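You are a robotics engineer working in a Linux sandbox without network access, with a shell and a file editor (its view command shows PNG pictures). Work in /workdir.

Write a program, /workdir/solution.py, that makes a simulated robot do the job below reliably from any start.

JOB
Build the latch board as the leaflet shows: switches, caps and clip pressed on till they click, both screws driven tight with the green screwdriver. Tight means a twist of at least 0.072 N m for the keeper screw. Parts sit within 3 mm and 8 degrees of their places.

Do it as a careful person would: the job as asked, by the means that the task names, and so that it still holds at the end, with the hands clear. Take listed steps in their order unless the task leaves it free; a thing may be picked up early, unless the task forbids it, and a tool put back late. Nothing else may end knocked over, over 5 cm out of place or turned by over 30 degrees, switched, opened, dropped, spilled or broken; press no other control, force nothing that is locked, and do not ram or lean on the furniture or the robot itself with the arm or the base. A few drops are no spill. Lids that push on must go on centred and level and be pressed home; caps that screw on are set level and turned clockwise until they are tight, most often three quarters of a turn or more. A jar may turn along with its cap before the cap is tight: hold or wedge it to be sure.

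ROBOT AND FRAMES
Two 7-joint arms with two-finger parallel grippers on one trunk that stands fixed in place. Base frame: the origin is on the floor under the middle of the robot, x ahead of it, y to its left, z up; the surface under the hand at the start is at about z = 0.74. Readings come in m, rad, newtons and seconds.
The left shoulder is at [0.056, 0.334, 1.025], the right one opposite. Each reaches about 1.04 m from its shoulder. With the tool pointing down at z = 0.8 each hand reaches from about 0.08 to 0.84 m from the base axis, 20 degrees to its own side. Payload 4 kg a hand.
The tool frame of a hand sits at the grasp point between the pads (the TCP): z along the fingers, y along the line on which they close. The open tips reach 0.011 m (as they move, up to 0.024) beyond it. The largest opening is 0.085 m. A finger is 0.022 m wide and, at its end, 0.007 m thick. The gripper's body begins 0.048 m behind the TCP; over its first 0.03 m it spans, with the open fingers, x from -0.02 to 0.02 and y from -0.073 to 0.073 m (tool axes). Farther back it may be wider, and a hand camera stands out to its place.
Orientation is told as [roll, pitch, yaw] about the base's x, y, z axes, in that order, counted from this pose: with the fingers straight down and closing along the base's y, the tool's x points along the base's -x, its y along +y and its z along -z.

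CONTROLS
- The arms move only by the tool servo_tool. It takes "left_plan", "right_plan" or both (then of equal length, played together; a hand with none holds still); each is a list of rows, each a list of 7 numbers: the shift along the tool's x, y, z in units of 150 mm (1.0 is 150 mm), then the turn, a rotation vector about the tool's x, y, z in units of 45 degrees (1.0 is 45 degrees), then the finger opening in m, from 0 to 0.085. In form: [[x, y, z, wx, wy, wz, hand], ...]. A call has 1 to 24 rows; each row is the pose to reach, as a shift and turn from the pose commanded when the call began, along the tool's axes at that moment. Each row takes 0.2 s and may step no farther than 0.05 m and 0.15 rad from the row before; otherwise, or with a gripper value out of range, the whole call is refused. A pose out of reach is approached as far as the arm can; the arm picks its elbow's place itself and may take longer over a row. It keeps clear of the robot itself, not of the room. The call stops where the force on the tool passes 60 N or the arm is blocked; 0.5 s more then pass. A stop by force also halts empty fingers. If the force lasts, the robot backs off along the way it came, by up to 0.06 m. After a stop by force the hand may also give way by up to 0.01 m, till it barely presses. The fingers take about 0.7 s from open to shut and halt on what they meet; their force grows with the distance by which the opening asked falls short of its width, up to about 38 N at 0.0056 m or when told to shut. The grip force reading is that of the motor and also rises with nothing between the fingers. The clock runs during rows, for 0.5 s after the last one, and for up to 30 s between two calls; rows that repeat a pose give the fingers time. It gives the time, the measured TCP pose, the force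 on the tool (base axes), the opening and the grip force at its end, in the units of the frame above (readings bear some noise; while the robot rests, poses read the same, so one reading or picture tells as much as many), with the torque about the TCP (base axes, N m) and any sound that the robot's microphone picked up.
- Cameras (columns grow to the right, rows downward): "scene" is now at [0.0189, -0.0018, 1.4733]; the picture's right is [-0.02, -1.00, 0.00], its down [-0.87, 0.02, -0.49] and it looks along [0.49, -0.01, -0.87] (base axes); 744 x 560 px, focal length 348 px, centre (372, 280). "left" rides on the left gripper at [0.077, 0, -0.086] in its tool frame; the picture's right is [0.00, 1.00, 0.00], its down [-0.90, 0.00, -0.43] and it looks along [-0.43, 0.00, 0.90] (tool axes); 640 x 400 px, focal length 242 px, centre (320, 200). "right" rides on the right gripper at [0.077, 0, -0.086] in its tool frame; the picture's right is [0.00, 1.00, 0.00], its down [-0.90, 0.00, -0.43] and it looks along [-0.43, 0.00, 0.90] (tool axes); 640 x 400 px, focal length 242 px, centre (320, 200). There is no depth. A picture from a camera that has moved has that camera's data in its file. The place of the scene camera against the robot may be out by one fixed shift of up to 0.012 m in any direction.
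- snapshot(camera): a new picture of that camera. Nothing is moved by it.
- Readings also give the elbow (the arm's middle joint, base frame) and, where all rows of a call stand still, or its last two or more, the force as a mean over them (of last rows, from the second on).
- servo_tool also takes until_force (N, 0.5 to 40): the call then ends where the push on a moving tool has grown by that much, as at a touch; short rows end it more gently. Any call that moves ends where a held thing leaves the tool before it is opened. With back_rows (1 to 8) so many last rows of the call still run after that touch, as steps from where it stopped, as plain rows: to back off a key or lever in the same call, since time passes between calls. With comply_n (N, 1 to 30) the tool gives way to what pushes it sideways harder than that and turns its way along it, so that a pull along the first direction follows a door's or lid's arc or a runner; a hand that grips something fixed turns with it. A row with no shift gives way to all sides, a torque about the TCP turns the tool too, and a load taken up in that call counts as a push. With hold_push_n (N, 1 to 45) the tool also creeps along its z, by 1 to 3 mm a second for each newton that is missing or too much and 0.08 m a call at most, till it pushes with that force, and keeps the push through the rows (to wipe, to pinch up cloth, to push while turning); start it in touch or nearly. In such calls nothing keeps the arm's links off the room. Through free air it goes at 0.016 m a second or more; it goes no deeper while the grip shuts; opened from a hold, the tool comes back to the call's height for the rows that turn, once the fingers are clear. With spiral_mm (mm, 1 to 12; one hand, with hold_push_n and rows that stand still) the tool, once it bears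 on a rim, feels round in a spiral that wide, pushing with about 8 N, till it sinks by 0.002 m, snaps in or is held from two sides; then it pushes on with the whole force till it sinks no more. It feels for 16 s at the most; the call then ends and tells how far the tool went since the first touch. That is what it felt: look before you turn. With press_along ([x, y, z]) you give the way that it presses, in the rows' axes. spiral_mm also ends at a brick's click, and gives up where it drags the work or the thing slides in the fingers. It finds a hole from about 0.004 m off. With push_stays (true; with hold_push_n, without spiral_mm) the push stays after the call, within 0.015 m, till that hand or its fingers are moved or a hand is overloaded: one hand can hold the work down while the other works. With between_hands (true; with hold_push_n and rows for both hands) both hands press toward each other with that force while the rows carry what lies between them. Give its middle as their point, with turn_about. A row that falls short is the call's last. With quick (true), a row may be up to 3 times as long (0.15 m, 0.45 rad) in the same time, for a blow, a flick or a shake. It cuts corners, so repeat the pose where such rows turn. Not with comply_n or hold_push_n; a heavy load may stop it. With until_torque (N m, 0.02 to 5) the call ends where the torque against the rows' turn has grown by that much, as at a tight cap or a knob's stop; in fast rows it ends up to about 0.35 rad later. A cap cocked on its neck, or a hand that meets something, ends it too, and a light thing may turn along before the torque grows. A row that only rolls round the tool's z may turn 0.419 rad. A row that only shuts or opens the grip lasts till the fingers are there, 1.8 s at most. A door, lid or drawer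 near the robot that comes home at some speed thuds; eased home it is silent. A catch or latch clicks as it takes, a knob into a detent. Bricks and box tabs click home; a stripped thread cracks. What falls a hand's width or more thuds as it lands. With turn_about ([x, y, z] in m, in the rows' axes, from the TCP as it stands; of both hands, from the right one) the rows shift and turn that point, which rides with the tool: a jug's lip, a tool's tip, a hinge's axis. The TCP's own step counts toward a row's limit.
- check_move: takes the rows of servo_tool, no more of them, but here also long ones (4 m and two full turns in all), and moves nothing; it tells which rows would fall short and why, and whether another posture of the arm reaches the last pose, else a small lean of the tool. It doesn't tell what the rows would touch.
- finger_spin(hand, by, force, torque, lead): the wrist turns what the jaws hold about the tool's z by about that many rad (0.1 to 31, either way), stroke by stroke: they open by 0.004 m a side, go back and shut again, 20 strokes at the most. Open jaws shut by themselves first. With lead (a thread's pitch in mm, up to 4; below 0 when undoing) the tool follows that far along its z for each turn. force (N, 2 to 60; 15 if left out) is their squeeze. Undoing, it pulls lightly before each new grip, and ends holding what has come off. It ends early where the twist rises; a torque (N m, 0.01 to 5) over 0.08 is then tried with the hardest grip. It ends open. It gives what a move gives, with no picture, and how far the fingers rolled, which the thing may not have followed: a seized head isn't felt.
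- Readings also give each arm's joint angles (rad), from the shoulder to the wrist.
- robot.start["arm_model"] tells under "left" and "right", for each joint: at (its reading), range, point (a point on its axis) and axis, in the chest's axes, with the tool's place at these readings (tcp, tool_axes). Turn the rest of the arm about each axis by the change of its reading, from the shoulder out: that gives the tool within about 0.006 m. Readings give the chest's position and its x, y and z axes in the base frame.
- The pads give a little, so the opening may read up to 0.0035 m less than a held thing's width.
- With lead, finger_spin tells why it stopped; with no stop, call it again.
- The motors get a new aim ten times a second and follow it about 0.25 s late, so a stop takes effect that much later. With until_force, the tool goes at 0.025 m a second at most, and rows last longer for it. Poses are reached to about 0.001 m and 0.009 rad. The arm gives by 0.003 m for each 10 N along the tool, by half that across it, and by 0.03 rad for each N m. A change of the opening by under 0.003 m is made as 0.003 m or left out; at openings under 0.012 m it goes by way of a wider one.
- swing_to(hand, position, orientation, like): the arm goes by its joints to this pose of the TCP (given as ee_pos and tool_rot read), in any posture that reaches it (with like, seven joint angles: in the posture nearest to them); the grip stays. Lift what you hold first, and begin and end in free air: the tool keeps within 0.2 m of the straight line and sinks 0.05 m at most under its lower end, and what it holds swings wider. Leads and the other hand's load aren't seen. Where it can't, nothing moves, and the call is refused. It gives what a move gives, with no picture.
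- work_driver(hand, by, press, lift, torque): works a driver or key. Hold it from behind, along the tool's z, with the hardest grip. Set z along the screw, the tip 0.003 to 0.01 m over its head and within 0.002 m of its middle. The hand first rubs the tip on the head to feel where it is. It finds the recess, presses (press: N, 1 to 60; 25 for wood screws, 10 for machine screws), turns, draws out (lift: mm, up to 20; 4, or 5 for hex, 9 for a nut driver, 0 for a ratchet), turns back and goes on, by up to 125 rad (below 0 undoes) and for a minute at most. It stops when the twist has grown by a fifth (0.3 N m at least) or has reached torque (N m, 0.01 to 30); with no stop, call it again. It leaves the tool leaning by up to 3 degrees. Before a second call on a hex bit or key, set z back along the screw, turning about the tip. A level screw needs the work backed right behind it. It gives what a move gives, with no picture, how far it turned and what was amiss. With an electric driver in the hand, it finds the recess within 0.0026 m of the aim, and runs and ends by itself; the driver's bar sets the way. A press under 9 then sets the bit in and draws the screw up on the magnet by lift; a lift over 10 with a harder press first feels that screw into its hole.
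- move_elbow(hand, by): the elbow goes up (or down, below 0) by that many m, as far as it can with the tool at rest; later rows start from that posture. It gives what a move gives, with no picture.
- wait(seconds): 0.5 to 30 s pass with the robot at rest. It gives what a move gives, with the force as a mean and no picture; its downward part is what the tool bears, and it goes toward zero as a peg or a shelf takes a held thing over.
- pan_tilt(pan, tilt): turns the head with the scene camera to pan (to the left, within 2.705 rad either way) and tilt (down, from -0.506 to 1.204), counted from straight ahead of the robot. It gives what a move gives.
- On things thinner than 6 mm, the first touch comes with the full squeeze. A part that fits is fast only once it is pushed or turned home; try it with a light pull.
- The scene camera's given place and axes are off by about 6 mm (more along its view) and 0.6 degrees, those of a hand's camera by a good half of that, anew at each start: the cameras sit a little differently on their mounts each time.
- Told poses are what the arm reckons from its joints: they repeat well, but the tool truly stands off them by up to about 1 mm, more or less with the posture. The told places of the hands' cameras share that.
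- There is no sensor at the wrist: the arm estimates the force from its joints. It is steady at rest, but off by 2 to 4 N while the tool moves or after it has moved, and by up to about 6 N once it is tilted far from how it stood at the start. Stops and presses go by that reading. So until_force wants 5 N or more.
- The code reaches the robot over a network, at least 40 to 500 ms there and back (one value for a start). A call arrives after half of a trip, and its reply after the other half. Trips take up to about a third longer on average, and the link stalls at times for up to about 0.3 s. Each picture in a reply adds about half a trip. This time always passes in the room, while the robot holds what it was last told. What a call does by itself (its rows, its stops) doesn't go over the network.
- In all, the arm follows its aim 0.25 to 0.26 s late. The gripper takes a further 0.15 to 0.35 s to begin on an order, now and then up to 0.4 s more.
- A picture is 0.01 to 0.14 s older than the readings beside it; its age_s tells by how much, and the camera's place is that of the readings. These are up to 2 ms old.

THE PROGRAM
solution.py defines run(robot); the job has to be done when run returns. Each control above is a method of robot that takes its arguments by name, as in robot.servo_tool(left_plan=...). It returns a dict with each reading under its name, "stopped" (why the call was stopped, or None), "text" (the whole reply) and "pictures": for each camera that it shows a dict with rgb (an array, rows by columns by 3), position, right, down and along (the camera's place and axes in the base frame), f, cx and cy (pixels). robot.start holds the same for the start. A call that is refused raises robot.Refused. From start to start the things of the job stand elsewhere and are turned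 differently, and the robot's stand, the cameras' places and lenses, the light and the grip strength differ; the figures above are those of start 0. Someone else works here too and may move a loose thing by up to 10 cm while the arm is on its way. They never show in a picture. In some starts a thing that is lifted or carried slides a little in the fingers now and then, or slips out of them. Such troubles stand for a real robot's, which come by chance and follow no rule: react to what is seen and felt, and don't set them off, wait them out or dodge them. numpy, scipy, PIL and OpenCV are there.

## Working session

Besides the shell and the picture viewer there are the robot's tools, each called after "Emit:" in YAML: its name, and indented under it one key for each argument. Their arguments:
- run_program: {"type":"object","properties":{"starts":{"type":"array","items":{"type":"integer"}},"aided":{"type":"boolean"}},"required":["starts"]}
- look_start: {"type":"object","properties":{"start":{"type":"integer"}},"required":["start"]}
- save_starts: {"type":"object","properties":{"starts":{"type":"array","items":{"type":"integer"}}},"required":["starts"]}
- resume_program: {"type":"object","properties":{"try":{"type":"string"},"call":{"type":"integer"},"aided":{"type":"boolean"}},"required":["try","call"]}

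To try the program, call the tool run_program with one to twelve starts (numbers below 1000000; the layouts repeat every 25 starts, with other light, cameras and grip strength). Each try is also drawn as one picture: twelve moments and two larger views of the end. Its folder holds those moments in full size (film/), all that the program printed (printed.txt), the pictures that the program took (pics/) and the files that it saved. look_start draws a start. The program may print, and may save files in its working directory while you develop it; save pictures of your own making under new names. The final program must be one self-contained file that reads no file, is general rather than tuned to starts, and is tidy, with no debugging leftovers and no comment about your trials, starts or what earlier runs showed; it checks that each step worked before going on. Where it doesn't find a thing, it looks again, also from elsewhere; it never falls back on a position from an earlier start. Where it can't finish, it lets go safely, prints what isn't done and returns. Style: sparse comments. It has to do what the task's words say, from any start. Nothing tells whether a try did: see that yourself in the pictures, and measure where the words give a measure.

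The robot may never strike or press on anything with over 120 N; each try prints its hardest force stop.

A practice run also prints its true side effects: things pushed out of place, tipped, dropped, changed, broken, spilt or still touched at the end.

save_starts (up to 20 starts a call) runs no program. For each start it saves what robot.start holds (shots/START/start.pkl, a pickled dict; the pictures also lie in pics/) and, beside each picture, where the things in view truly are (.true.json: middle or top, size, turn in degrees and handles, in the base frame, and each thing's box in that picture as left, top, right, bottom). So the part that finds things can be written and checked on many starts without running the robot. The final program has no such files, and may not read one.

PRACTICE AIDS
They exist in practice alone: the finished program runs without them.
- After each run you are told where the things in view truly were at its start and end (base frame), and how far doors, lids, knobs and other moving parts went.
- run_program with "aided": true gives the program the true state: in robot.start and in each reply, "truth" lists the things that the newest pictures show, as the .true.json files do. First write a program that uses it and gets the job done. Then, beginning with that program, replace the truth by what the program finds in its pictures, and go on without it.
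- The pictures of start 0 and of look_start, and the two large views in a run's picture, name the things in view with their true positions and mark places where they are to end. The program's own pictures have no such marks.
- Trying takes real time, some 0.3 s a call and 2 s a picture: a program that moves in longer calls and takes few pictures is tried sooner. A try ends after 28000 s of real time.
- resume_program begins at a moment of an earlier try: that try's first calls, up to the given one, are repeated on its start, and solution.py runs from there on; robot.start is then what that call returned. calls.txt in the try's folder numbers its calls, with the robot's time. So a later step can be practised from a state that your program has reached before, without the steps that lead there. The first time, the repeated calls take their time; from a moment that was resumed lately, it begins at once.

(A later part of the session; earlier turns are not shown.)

```bash
cd /workdir; cat src/50_kinds.py src/55_seeing.py
```

```text
# ---------------------------------------------------------------- kinds of parts

# Colours as (log red / green, log blue / green), less those of the mat.
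TINTS = {"mat": (0, 0), "plain": (0.16, 0.12), "red": (0.98, 0.02), "orange": (0.66, -0.45), "wood": (0.39, -0.27),
         "yellow": (0.34, -0.84), "blue": (-0.17, 0.55), "green": (-0.45, -0.36)}
UPRIGHT, UPSIDE_DOWN, ON_EDGE, ON_END = np.eye(4), turn(EX, np.pi), turn(EX, -np.pi / 2), turn(EY, np.pi / 2)


class Grip:
    """A way to pinch a part, in mm. lean: how far (degrees) the hand may lean if it is to seat the part from
    this grip; None if the grip only serves to lay the part down another way."""

    def __init__(self, point, axis, width, lean=None):
        self.point, self.axis, self.width, self.lean = np.array(point) * MM, axis, width * MM, lean


class Kind:
    """rests: the ways it can lie, each with the turn after which it looks the same again. It is seated from
    the first of them, and the first `usual` are the likely ones."""

    def __init__(self, name, shape, tint, rests, grips, usual=1):
        self.name, self.shape, self.tint, self.grips, self.usual = name, shape, tint, grips, usual
        self.rests = []
        for T, period in rests:
            corners = apply(T, shape.corners)
            low, high = corners.min(0), corners.max(0)
            self.rests.append((pose(-np.r_[(low + high)[:2] / 2, low[2]]) @ T, period * DEG))
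        self.middle = (shape.corners.min(0) + shape.corners.max(0)) / 2
        self.radius = float(np.linalg.norm(shape.corners - self.middle, axis=1).max())

    def lying(self, rest, x, y, yaw):
        return pose([x, y, TABLE], rot(EZ * yaw)) @ self.rests[rest][0]


def switch_kind(name, tint):
    return Kind(name, SWITCH, tint, [(UPRIGHT, 360), (UPSIDE_DOWN, 360), (ON_EDGE, 360)],
                [Grip((6.5, 0, 5), EY, 17.2, 30), Grip((0, 0, 5), EZ, 10)])


BLACK_SWITCH, GREY_SWITCH = switch_kind("black switch", "plain"), switch_kind("grey switch", "plain")
RED_SWITCH = switch_kind("red switch", "red")
CAM_LEVER = Kind("cam lever", LEVER, "orange", [(UPRIGHT, 360), (UPSIDE_DOWN, 360), (ON_EDGE @ UPSIDE_DOWN, 360)],
                 [Grip((-12.5, 2, 4.4), EX, 41, 25), Grip((0, 0, 4.4), EY, 16), Grip((-14, 0, 4.4), EZ, 8.8)])
LATCH_SLIDE = Kind("latch slide", SLIDE, "plain", [(UPRIGHT, 360), (UPSIDE_DOWN, 360), (ON_EDGE, 360)],
                   [Grip((x, 0, 4.5), EY, 16, 30) for x in (0, -20, 15)] + [Grip((0, 0, 4.5), EZ, 9)])
PUSH_CAP = Kind("cap", CAP, "blue", [(UPRIGHT, 0), (ON_END, 360), (UPSIDE_DOWN, 0)], [Grip((0, 0, 5), EY, 14, 25)])
WIRE_CLIP = Kind("clip", CLIP, "green", [(UPRIGHT, 180), (ON_END, 360), (ON_EDGE, 360), (UPSIDE_DOWN, 180)],
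                 [Grip((0, 0, 9), EX, 14, 25), Grip((0, 0, 9), EY, 14, 25)], usual=3)
RETURN_SPRING = Kind("spring", SPRING, "plain", [(UPRIGHT, 180)], [Grip((0, 0, 0), EY, 9.7, 25)])
KEEPER_BAR = Kind("keeper bar", BAR, "yellow", [(UPRIGHT, 180), (ON_EDGE, 180)],
                  [Grip((x, 0, 4), EY, 12.4, 30) for x in (0, -30, 30)] + [Grip((x, 0, 4), EY, 12.4) for x in (-60, 60)]
                  + [Grip((0, 0, 4), EZ, 8)])
KEEPER_SCREW = Kind("screw", SCREW, "plain", [(turn(EY, 81 * DEG), 360), (UPSIDE_DOWN, 0)], [Grip((0, 0, 2), EY, 8, 7)])
SCREWDRIVER = Kind("screwdriver", DRIVER, "green", [(turn(EY, 2 * DEG), 360)], [Grip((-6, 0, 0), EY, 25, 12)])
KINDS = (BLACK_SWITCH, RED_SWITCH, GREY_SWITCH, CAM_LEVER, LATCH_SLIDE, PUSH_CAP, WIRE_CLIP, RETURN_SPRING, KEEPER_BAR,
         KEEPER_SCREW, SCREWDRIVER)
SHINY = (KEEPER_SCREW, RETURN_SPRING)
TERMINALS = np.array([(x, y, 6) for x in (18, 20, 22) for y in (-4, 4)]) * MM


# ---------------------------------------------------------------- telling the parts in a picture

BARE, OWN, ALIKE, HIDDEN = range(4)


def log_colours(view):
    logs = np.log(cv2.GaussianBlur(view.rgb, (0, 0), 0.7) + 3)
    return logs[..., ::2] - logs[..., 1:2], logs.mean(2)


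def mat_colour(view, guess=(-0.13, -0.19), radii=(0.2, 0.12, 0.06)):
    colour = log_colours(view)[0][::4, ::4][view.blind[::4, ::4] == 0]
    for radius in radii:
        near = np.linalg.norm(colour - guess, axis=1) < radius
        guess = np.median(colour[near], 0) if near.sum() > 200 else guess
    return guess


def grown(mask, by=1):
    return cv2.dilate(mask.astype(np.uint8), np.ones((2 * by + 1,) * 2, np.uint8)) > 0


def tinted(view, names):
    return np.isin(view.tint, [list(TINTS).index(name) for name in names.split()])


def classify(view, mat):
    """Gives the view, for each pixel, `tint` (an index into TINTS), `shade` (log brightness over the mat's),
    `taken` (not the mat), `pale` (a trace of grey) and `lime` (green in full light)."""
    colour, bright = log_colours(view)
    colour = colour - mat_colour(view, mat, (0.06, 0.05)).astype(np.float32)
    bare = ((np.linalg.norm(colour, axis=2) < 0.07) & (view.blind == 0)).astype(np.float32)
    small = [cv2.GaussianBlur(cv2.resize(k, None, fx=0.125, fy=0.125, interpolation=cv2.INTER_AREA), (0, 0), 2.5)
             for k in (bright * bare, bare)]
    usual = float(np.sum(bright * bare) / max(bare.sum(), 1))
    view.shade = bright - cv2.resize((small[0] + 0.01 * usual) / (small[1] + 0.01), bright.shape[::-1])
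    view.tint = np.argmin([np.sum((colour - np.float32(t)) ** 2, 2) for t in TINTS.values()], 0).astype(np.uint8)
    rough = cv2.morphologyEx(bright, cv2.MORPH_GRADIENT, np.ones((3, 3), np.uint8))
    coloured = grown(view.tint > 1, 2)
    view.tint[(view.tint == 0) & ((view.shade < -0.7) | (view.shade > 0.3) | (rough > 0.36))] = 1
    view.taken = (view.tint > 0) & (view.blind == 0)
    view.tint[(view.tint == 1) & coloured] = 0
    view.pale = (colour @ unit(TINTS["plain"]) > 0.055) & ~coloured
    view.lime = (colour @ unit(TINTS["green"]) > 0.06) & (view.shade > 0.12)
    return view


def region(view, kind):
    """The pixels that have this kind's colours, with small gaps closed."""
    mask = view.taken if kind is SCREWDRIVER else tinted(view, kind.tint)
    if kind is CAM_LEVER:
        mask |= grown(mask) & tinted(view, "wood")
    if kind in SHINY:
        mask |= view.pale & grown(mask, 3)
    if kind is WIRE_CLIP:
        mask |= view.lime & grown(mask, 20)
    size = max(int(0.0035 * view.f / (view.eye[2] - TABLE)) | 1, 3) if kind in SHINY + (SCREWDRIVER,) else 3
    brush = cv2.getStructuringElement(cv2.MORPH_ELLIPSE, (size, size))
    return ndimage.binary_fill_holes(cv2.morphologyEx((mask & (view.blind == 0)).astype(np.uint8), cv2.MORPH_CLOSE, brush))


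def overlap(view, shape, T, crop, corner):
    """How well a silhouette matches the blob in a crop with this top left corner, and the silhouette's middle."""
    canvas = np.zeros(crop.shape, np.uint8)
    uv = np.rint((np.clip(view.pixels(apply(T, shape.corners)), -4000, 4000) - corner) * 16).astype(np.int32)
    for solid in np.split(uv, shape.ends):
        cv2.fillConvexPoly(canvas, cv2.convexHull(solid), 1, cv2.LINE_8, 4)
    m, n = cv2.moments(canvas), np.bincount(crop[canvas > 0], minlength=4)
    share = (n[OWN] + n[ALIKE]) / (n[BARE] + n[ALIKE] + 0.3 * n[HIDDEN] + np.count_nonzero(crop == OWN))
    return share, np.array([m["m10"], m["m01"]]) / max(m["m00"], 1) + corner


def brass_share(view, points):
    uv = view.pixels(points)[None].astype(np.float32)
    brass = grown(tinted(view, "orange wood yellow")).astype(np.float32)
    return float(cv2.remap(brass, uv[..., 0], uv[..., 1], cv2.INTER_NEAREST).mean())


class Part:
    """A loose part as it was seen: how it lies, and how well that fits the picture."""

    def __init__(self, kind, rest, T, score):
        self.kind, self.rest, self.T, self.score = kind, rest, T, score

    @property
    def place(self):
        return apply(self.T, self.kind.middle)


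def match(view, kind, crop, corner, rests):
    """The pose in which a part of this kind explains a blob best."""
    pixels = np.argwhere(crop == OWN)[:, ::-1] + corner
    spot = view.ground(pixels.mean(0), TABLE + 0.005)
    spread_out = view.ground(pixels, spot[2]) - spot
    axis = np.linalg.svd(spread_out, full_matrices=False)[2][0]
    low, high = np.percentile(spread_out @ axis, [0.5, 99.5])
    long = kind.radius > 0.05
    slides = (0, low + kind.radius, high - kind.radius) if long and high - low < 1.9 * kind.radius else (0,)

    def centred(rest, yaw, slide=0):
        T = kind.lying(rest, *spot[:2], yaw)
        T = shifted(T, spot + slide * axis - view.ground(overlap(view, kind.shape, T, crop, corner)[1], spot[2]))
        return overlap(view, kind.shape, T, crop, corner)[0], rest, yaw, T
    tried = []
    for rest, slide in itertools.product(rests, slides):
        yaws = np.arange(0, max(kind.rests[rest][1], 1e-3), np.pi if long else 12 * DEG) + np.arctan2(axis[1], axis[0])
        row = [centred(rest, yaw, slide) for yaw in yaws]
        tried += [r for k, r in enumerate(row) if len(row) < 3 or r[0] >= max(row[k - 1][0], row[(k + 1) % len(row)][0])]
    tried.sort(key=lambda r: -r[0])
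    best, shade = None, np.median(view.shade[pixels[:, 1], pixels[:, 0]])
    for share, rest, yaw, T in (r for r in tried[:5] if r[0] > max(0.4, tried[0][0] - 0.15)):
        if kind in SHINY:
            share, _, _, T = max((centred(rest, yaw + a * DEG) for a in range(-8, 9, 2)), key=lambda r: r[0])
            score = share + (0.15 if kind is RETURN_SPRING else 0.08)
        else:
            T, found = fit(kind.shape, T, [view], slack([3, 3, 0.01], [0.01, 0.01, 5]), reaches=(4, 3, 2, 1.5))
            score = 0.6 * overlap(view, kind.shape, T, crop, corner)[0] + 0.6 * found
        if kind.shape is SWITCH:
            score += 0.2 * brass_share(view, apply(T, TERMINALS)) - 0.1
        if kind in (BLACK_SWITCH, GREY_SWITCH):
            score -= np.clip((shade + 0.3) * (1 if kind is BLACK_SWITCH else -1), 0, 0.3)
        score -= 0.05 * (rest >= kind.usual)
        if best is None or score > best.score:
            best = Part(kind, rest, T, score)
    return best


def sightings(view, kind, hidden, near=None, within=1.0, any_rest=False):
    """The blobs in a view that look like a part of this kind, the best first."""
    hidden = np.pad(hidden[2:-2, 2:-2] | (view.blind[2:-2, 2:-2] > 0), 2, constant_values=True)
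    labels, _ = ndimage.label(region(view, kind) & ~hidden, np.ones((3, 3)))
    coded = np.pad(np.where(hidden, HIDDEN, ALIKE * (labels > 0)).astype(np.uint8), 400, constant_values=HIDDEN)
    found = []
    for label, (rows, columns) in enumerate(ndimage.find_objects(labels), 1):
        pixels = np.argwhere(labels[rows, columns] == label)[:, ::-1] + [columns.start, rows.start]
        spot = view.ground(pixels.mean(0), TABLE + 0.005)
        if len(pixels) < 12 or near is not None and dist(spot[:2], near[:2]) > within or dist(spot, view.eye) > 0.5:
            continue
        span = cv2.minEnclosingCircle(view.ground(pixels, spot[2])[:, :2].astype(np.float32) / MM)[1] * MM
        cut = not all(view.shows(pixels + d).all() for d in ((0, 2), (0, -2), (2, 0), (-2, 0)))
        if cut and kind.radius < 0.05 or not 0.5 * kind.radius < span < 1.2 * kind.radius + 0.003:
            continue
        uv = view.pixels(apply(kind.lying(0, *spot[:2], 0), kind.shape.corners))
        margin = int(min(0.6 * np.ptp(uv, axis=0).max() + 3, 400))
        corner, end = pixels.min(0) - margin, pixels.max(0) + margin
        crop = coded[corner[1] + 400:end[1] + 401, corner[0] + 400:end[0] + 401].copy()
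        crop[tuple((pixels - corner).T[::-1])] = OWN
        seen = match(view, kind, crop, corner, range(len(kind.rests) if any_rest else kind.usual))
        found += [seen] if seen else []
    return sorted(found, key=lambda s: -s.score)


def track(view, part):
    """Finds a part by its edges alone, if it lies about as it was last seen."""
    starts = [shifted(part.T, np.array([x, y, 0]) * MM) for x, y in oval(0, 0, 3, 5)]
    T, found = max((fit(part.kind.shape, T, [view], slack([3, 3, 0.01], [0.01, 0.01, 5]), reaches=(6, 4, 3, 2, 1.5))
                    for T in starts), key=lambda f: f[1])
    body = (view.cover(part.kind.shape, T) > 0) & (view.blind == 0)
    return Part(part.kind, part.rest, T, 0.6 * (found + np.count_nonzero(region(view, part.kind)[body]) / (body.sum() + 20)))


def looks_like(view, kind, T):
    """Whether what shows at this pose on the board has the part's colour, its shade or its glitter."""
    cover = view.cover(kind.shape, T) > 0
    body, ring = (mask & (view.blind == 0) for mask in (~grown(~cover, 2), grown(cover, 8) & ~cover))
    if not body.any():
        return False
    if kind in SHINY:
        return np.median(np.linalg.norm(np.dstack(view.slopes)[body], axis=1) / (view.rgb[body].mean(1) + 10)) > 0.14
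    if kind.tint == "plain":
        return np.median(view.shade[body]) < np.percentile(view.shade[ring], 75) - 0.17
    return region(view, kind)[body].mean() > 0.4
```

```bash
cd /workdir; cat src/60_bench.py src/65_plan.py
```

```text
# ---------------------------------------------------------------- the bench

CORNER, CELL, CELLS = np.array([0.24, -0.75]), 0.003, (260, 500)
CREDIBLE = 0.66


class Relief:
    """The height of whatever stands on the table, mm by mm."""

    def __init__(self, heights, things):
        self.fine = cv2.resize(heights, None, fx=CELL / MM, fy=CELL / MM, interpolation=cv2.INTER_NEAREST)
        solids = [(apply(T, solid.corners), margin) for shape, T, margin in things for solid in shape.solids]
        for corners, margin in solids:
            hull = cv2.convexHull(np.stack(self.index(corners)[::-1], 1).astype(np.int32))
            u, v, w, h = np.array(cv2.boundingRect(hull)) + [-4, -4, 8, 8]
            patch = self.fine[max(v, 0):v + h, max(u, 0):u + w]
            mask = cv2.fillConvexPoly(np.zeros(patch.shape, np.uint8), hull - [max(u, 0), max(v, 0)], 1)
            np.maximum(patch, corners[:, 2].max() * grown(mask, margin), out=patch)
        self.coarse = cv2.dilate(self.fine, np.ones((9, 9), np.uint8)) + 2 * MM

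    def index(self, points):
        index = ((points[..., :2] - CORNER + CELL / 2) / MM).astype(int)
        return tuple(np.clip(index[..., k], 0, n - 1) for k, n in enumerate(self.fine.shape))

    def room(self, T, opening, load=None):
        """How far the hand, with the points of its load, may sink from this pose."""
        ends, rest = gripper_skin(int(round(min(opening, WIDE) / MM)))
        ends, rest = apply(T, ends), apply(T, rest if load is None else np.vstack([rest, load]))
        return min((ends[:, 2] - self.fine[self.index(ends)]).min(), (rest[:, 2] - self.coarse[self.index(rest)]).min())


class Bench:
    """What is known of the table: the board, the loose and the seated parts, and what else is in the way."""

    def __init__(self):
        self.cells = np.dstack([*(np.indices(CELLS) * CELL + CORNER[:, None, None]), np.full(CELLS, TABLE)])
        self.board, self.fixture, self.tape = None, None, -1.0
        self.loose, self.seated, self.failed = [], [], []
        self.big = self.clutter = np.zeros(CELLS, bool)
        self.heights = np.full(CELLS, TABLE, np.float32)

    def cell(self, points):
        index = np.rint((points[..., :2] - CORNER) / CELL).astype(int)
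        return tuple(np.clip(index[..., k], 0, n - 1) for k, n in enumerate(CELLS))

    def footprint(self, shape, T, margin):
        mask = np.zeros(CELLS, np.uint8)
        for solid in shape.solids:
            cv2.fillConvexPoly(mask, cv2.convexHull(np.stack(self.cell(apply(T, solid.corners))[::-1], 1).astype(np.int32)), 1)
        return grown(mask, margin)

    def chart(self, views, tumbled=()):
        """Takes stock of the table from views all over it."""
        seen, bare, yellow = (np.zeros(CELLS, bool) for _ in range(3))
        for view in views:
            uv = view.pixels(self.cells)
            shown = view.shows(uv) & (np.linalg.norm(self.cells - view.eye, axis=2) < 0.45)
            u, v = np.rint(uv[shown]).astype(int).T
            seen |= shown
            bare[shown] |= ~view.taken[v, u]
            yellow[shown] |= tinted(view, "yellow")[v, u]
        taken, yellow = seen & ~bare, yellow & ~bare
        bulky = ndimage.binary_opening(ndimage.binary_fill_holes(taken & ~grown(yellow)), np.ones((17, 17)))
        if self.board is None:
            self.find_board(views, bulky)
        local = apply(inv(self.fixture), self.cells)
        counts, edges = np.histogram(local[yellow][:, 0], np.arange(-0.8, -0.2, CELL))
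        if counts.max() * CELL > 0.25:
            self.tape = float(np.mean(edges[:-1][counts > counts.max() / 2])) + CELL / 2
            taken &= np.abs(local[..., 0] - self.tape) > 0.014
        fixture = self.footprint(FIXTURE, self.fixture, 3)
        behind = np.cumsum(np.maximum.accumulate(bulky & (local[..., 1] > 0.11), 0), 0)
        self.big = (bulky & ~fixture) | (behind > 0)
        leaflet = np.minimum(2.1 * CELL * ndimage.maximum_filter(behind, 5), 0.3)
        self.heights = np.float32(TABLE + np.maximum(leaflet, 0.045 * (self.big & (behind == 0))))
        self.clutter, self.loose = taken & ~fixture & ~grown(self.big, 2), []
        self.take_in([part for view in views for kind in KINDS for part in self.spot(view, kind, any_rest=kind in tumbled)])

    def find_board(self, views, bulky):
        labels, count = ndimage.label(bulky)
        fits = []
        for label in range(1, count + 1):
            centre, size, angle = cv2.minAreaRect(self.cells[labels == label][:, :2].astype(np.float32) / MM)
            if abs(max(size) - 258) + abs(min(size) - 122) < 60:
                start = at(*centre, TABLE / MM + 10, angle + 90 * (size[0] < size[1]))
                near = sorted(views, key=lambda v: dist(v.ground(v.centre, TABLE), start[:3, 3]))[:4]
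                for half in (0, np.pi):
                    T, _ = fit(FIXTURE, start @ turn(EZ, half), near, slack([4, 4, 0.1], [0.01, 0.01, 2]))
                    fits.append(fit(BOARD, T, near, slack([3, 3, 0.3], [0.02, 0.02, 1])) + (T,))
        if not any(found > 0.3 for _, found, _ in fits):
            raise Trouble("the board was not found")
        self.board, _, self.fixture = max(fits, key=lambda f: f[1])

    def spot(self, view, kind, near=None, within=1.0, any_rest=False):
        """The loose parts of this kind that a view shows on this side of the tape."""
        if not hasattr(view, "table"):
            view.table = view.ground(np.dstack(np.indices(view.blind.shape)[::-1]), TABLE)
            covers = [view.cover(shape, T) for shape, T, _ in self.mounted()]
            view.hidden = grown(np.any(covers + [self.big[self.cell(view.table)]], 0))
        hidden = view.hidden
        if kind is KEEPER_BAR:
            hidden = hidden | (np.abs(apply(inv(self.fixture), view.table)[..., 0] - self.tape) < 0.011)
        return [p for p in sightings(view, kind, hidden, near, within, any_rest) if p.score > CREDIBLE and self.ours(p.place)]

    def take_in(self, parts):
        """Notes the best reading of each thing seen, in place of what was thought to lie there."""
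        kept = []
        for part in sorted(parts, key=lambda p: -p.score - p.kind.radius):
            if not any(self.clash(part, other) for other in kept):
                kept.append(part)
                self.clutter = self.clutter & ~self.footprint(part.kind.shape, part.T, 3)
        self.loose = [old for old in self.loose if not any(self.clash(old, part) for part in kept)] + kept

    @staticmethod
    def clash(a, b):
        return dist(a.place, b.place) < (0.6 * a.kind.radius + 0.002 if a.kind is b.kind else 0.007) or any(
            q.kind.shape.depth(apply(inv(q.T), p.place)) > -MM for p, q in ((a, b), (b, a)))

    def unexplained(self, kind):
        """Where things lie that no view has made out, those nearest in size to this kind first."""
        labels, count = ndimage.label(self.clutter, np.ones((3, 3)))
        spots = [self.cells[labels == label] for label in range(1, count + 1)]
        spots = [s for s in spots if len(s) > 1 and self.ours(s.mean(0)) and 0.3 < s[0, 0] < 0.92 and s[0, 1] > -0.6]
        return [s.mean(0) for s in sorted(spots, key=lambda s: abs(np.log(dist(s.min(0), s.max(0)) / (2 * kind.radius))))]

    def ours(self, place):
        return apply(inv(self.fixture), place)[0] > self.tape - 0.035

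    def mounted(self):
        return [(FIXTURE, self.fixture, 1), (BOARD, self.board, 0)] + [
            (shape, self.board @ local, 0) for shape, local in self.seated]

    def relief(self, without=None):
        clutter = grown(ndimage.binary_opening(self.clutter, np.ones((2, 2))), 0)
        return Relief(np.maximum(self.heights, np.float32(TABLE + 0.02) * clutter),
                      self.mounted() + [(p.kind.shape, p.T, 2) for p in self.loose if p is not without])

    def free_spot(self, kind, without=None):
        """A place within easy reach of both arms with room all round it."""
        taken = self.relief(without).fine[1::3, 1::3] > TABLE + MM
        room = np.minimum(ndimage.distance_transform_edt(~taken) * CELL, kind.radius + 0.06)
        x, y = self.cells[..., 0], self.cells[..., 1]
        merit = room - 0.1 * np.hypot(1.5 * (x - 0.47), y) - (x < 0.34)
        return self.cells[np.unravel_index(np.argmax(merit), CELLS)]


# ---------------------------------------------------------------- choosing grasps

CLEAR = 0.8 * MM
RELEASE = 6 * MM
SEAT = -1
RELAY_COST = 3.0


@functools.lru_cache(None)
def faces(kind, grip):
    """Points (from the grip's own) where both pads can bear, and points where the part is too wide for them."""
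    grid = (np.indices((41, 41)).reshape(2, -1).T - 20) * MM @ np.array([e for e in (EX, EY, EZ) if not e @ grip.axis])

    def inside(reach):
        return [kind.shape.depth(grip.point + grid + s * reach * grip.axis) > 0 for s in (1, -1)]
    return grid[np.all(inside(grip.width / 2 - 0.6 * MM), 0)], grid[np.any(inside(grip.width / 2 + MM), 0)]


def bite(kind, grip, R, floors):
    """The tool's pose on the part with the most pad on it and the tips clear of the floors, and that area."""
    x, z, side = R[:, 0], R[:, 2], np.arange(-8, 8.1, 0.5) * MM
    deep = np.min([(apply(F, grip.point)[2] - CLEAR - PAD * abs(F[2, :3] @ x) - side * (F[2, :3] @ x)) / -(F[2, :3] @ z)
                   for F in floors] + [np.full(len(side), 0.012)], 0)
    bearing, wide = (np.minimum(PAD - np.abs(points @ x + side[:, None]), deep[:, None] - points @ z)
                     for points in faces(kind, grip))
    area = np.clip(bearing / (3 * MM), 0, 1).sum(1) * np.all(wide < -1.5 * MM, 1)
    k = np.argmax(area * (1 - 15 * np.abs(side)))
    return pose(grip.point - side[k] * x + (deep[k] - tip_depth(grip.width)) * z, R), area[k]


@functools.lru_cache(None)
def grasps(kind, source, target):
    """The grasps that can take a part from one rest to another or to its seat: grips, tool poses and costs."""
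    standing = pose([0, 0, 4 * MM]) if kind is KEEPER_SCREW else kind.rests[0][0]
    floors = kind.rests[source][0], standing if target == SEAT else kind.rests[target][0]
    found = []
    for grip, sign, angle in itertools.product(kind.grips, (1, -1), np.arange(0, 360, 5) * DEG):
        y = sign * grip.axis
        z = rot(y * angle) @ (EX if grip.axis is EZ else -EZ)
        leans = np.array([np.arccos(np.clip(-F[2, :3] @ z, -1, 1)) / DEG for F in floors])
        limits = (grip.lean or -1, 80 if kind is KEEPER_SCREW else grip.lean or -1) if target == SEAT else (60, 60)
        R = np.c_[np.cross(y, z), y, z]
        if kind is SCREWDRIVER and R[0, 0] < 0:
            continue
        if np.all(leans < np.add(limits, 0.1)) and all(abs(F[2, :3] @ y) < 0.01 for F in floors):
            G, area = bite(kind, grip, R, floors)
            share = area / np.count_nonzero(np.abs(faces(kind, grip)[0] @ R[:, 0]) < PAD)
            if share > 0.12:
                found.append((grip, G, 0.4 * (leans[0] / 30) ** 2 + 0.6 * (1 - share) + 8 * dist(grip.point, kind.middle)))
    return [f[0] for f in found], np.reshape([f[1] for f in found], (-1, 4, 4)), np.array([f[2] for f in found])


def turned(T, about, period):
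    """A pose and those that look the same when it is turned about the vertical."""
    return np.array([pose(about, rot(EZ * a)) @ pose(-about) @ T for a in np.arange(0, 359 * DEG, period or 15 * DEG)])


def effort(arms, places, G):
    """What each grasp costs each arm at each place of the part: [place, arm, grasp]."""
    strain = np.stack([arm.strain(places[:, None] @ G) for arm in arms], 1)
    return np.where(strain < 1, 1.2 * strain ** 2, np.inf)


def tipped(T, roll, opening):
    """The tool tipped sideways about its fingertips, for more reach, with the lower finger as high as before."""
    tips = pose([0, 0, tip_depth(opening)])
    return pose(EZ * abs(np.sin(roll)) * (opening / 2 + 0.0065)) @ T @ tips @ turn(EX, roll) @ inv(tips)


class Transfer:
    """One pick and place: the part goes from `start` to `goal`, where it lies in `rest`. G is the grasp."""

    def __init__(self, arm, grip, G, opening, roll, start, goal, rest):
        self.arm, self.grip, self.G, self.opening, self.roll = arm, grip, G, opening, roll
        self.start, self.goal, self.rest = start, goal, rest

    @property
    def tool(self):
        return tipped(self.start @ self.G, self.roll, self.opening)


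def likeness(tools, others):
    """To how many of the other poses each of these is near."""
    return sum(np.exp(-np.sum(((tools - T) * [4, 4, 4, 30]) ** 2, (-1, -2)) / 2) for T in others)


def plan(bench, arms, part, seats, last=None):
    """The first transfer on the easiest way to one of the seats, by way of a free spot if need be.

    last: the arm that has to make the last transfer.
    """
    kind, relief, spot = part.kind, bench.relief(part), bench.free_spot(part.kind, part)
    places = {r: np.array([kind.lying(r, *spot[:2], a) for a in np.arange(0, 360, 15) * DEG]) for r in range(len(kind.rests))}
    places[SEAT] = np.array(seats)
    starts = turned(part.T, part.place, kind.rests[part.rest][1])

    @functools.lru_cache(None)
    def arrival(source, target):
        grips, G, cost = grasps(kind, source, target)
        cost = effort(arms, places[target], G) + cost
        if target == SEAT:
            cost[:, [last not in (None, arm) for arm in arms]] = np.inf
            for p, g in np.argwhere(np.isfinite(cost).any(1)):
                if relief.room(places[SEAT][p] @ G[g], grips[g].width + RELEASE) < -0.6 * MM:
                    cost[p, :, g] = np.inf
        return cost
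    pairs = [(a, b) for a in places for b in places if a != SEAT and (b != SEAT or a == 0) and len(grasps(kind, a, b)[0])]
    steps = {(a, b): (effort(arms, places[a], grasps(kind, a, b)[1])[:, None] + arrival(a, b)).min((2, 3)) for a, b in pairs}
    left = {r: np.full(len(places[r]), 0 if r == SEAT else np.inf) for r in places}
    for a, b in pairs * 4:
        left[a] = np.minimum(left[a], RELAY_COST + (steps[a, b] + left[b]).min(1))
    options = []
    for target, roll in itertools.product([b for a, b in pairs if a == part.rest], (0, 6, -6, 12, -12)):
        if not roll or target == part.rest and kind not in SHINY:
            onward = arrival(part.rest, target) + left[target][:, None, None]
            G = tipped(grasps(kind, part.rest, target)[1], roll * DEG, 0)
            first = effort(arms, starts, G) + onward.min(0) + abs(roll) / 6
            first += 1.5 * likeness(starts[:, None, None] @ G, bench.failed)
            options += [(first[s, k, g] + extra, target, roll * DEG, s, k, g, gap * MM, onward[:, k, g])
                        for s, k, g in np.argwhere(np.isfinite(first))
                        for gap, extra in ((12, abs(roll)), (8, 0.3), (5, 1))]
    for cost, target, roll, s, k, g, gap, onward in sorted(options, key=lambda o: o[0]):
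        grip, G = (v[g] for v in grasps(kind, part.rest, target)[:2])
        transfer = Transfer(arms[k], grip, G, grip.width + gap, roll, starts[s], None, target)
        if min(relief.room(transfer.tool, grip.width + w) for w in (gap, 0)) > -MM:
            for p in np.argsort(onward)[:4]:
                if np.isfinite(onward[p]) and relief.room(places[target][p] @ G, grip.width + RELEASE) > -0.6 * MM:
                    transfer.goal = places[target][p]
                    return transfer
    return None


def plan_shove(bench, arms, part, seats):
    """A stroke of the shut fingers that frees a hemmed-in part: the arm and its poses."""
    relief, corners = bench.relief(part), apply(part.T, part.kind.shape.points)
    tips = np.vstack([gripper(0).solids[k].rings[-1] for k in (5, 9)])
    options = []
    for heading, length in itertools.product(np.arange(0, 360, 15) * DEG, (0.025, 0.045)):
        way = rot(EZ * heading) @ EX
        under = [np.mean(relief.fine[relief.index(corners + d * way)] > TABLE + MM) for d in np.arange(0, length + 0.011, 0.005)]
        if under[-1] > 0 or np.diff(under).max() > 0.02:
            continue
        behind = part.place + way * (((corners - part.place) @ way).min() - 3 * MM)
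        for arm, quarter, pitch in itertools.product(arms, range(4), (0, -15, 15, -30, 30)):
            R = facing(heading + quarter * np.pi / 2, pitch * DEG)
            ends = tips @ R.T
            low = ends[ends[:, 2] < ends[:, 2].min() + 4 * MM]
            start = pose(behind - low.mean(0) - way * ((low - low.mean(0)) @ way).max(), R)
            if arm.strain(start) < 0.9:
                poses = [shifted(start, d * way) for d in np.arange(0, length + 0.004, 0.005)]
                poses = [shifted(T, EZ * (MM - relief.room(T, 0))) for T in poses]
                poses[0][2, 3] = max(T[2, 3] for T in poses[:2])
                hold = corners[:, 2].max() - max(T[2, 3] for T in poses) - ends[:, 2].min()
                if hold > 1.5 * MM:
                    options.append((-min(hold, 0.006) / 0.003 + 20 * length + abs(pitch) / 60, heading, length, arm, poses))
    tried = set()
    for _, heading, length, arm, poses in sorted(options, key=lambda o: o[0]):
        if (heading, length) not in tried:
            tried.add((heading, length))
            T, part.T = part.T, shifted(part.T, rot(EZ * heading) @ EX * length)
            if plan(bench, arms, part, seats):
                return arm, poses
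            part.T = T
    raise Trouble(f"the {part.kind.name} lies where no grasp reaches it")
```

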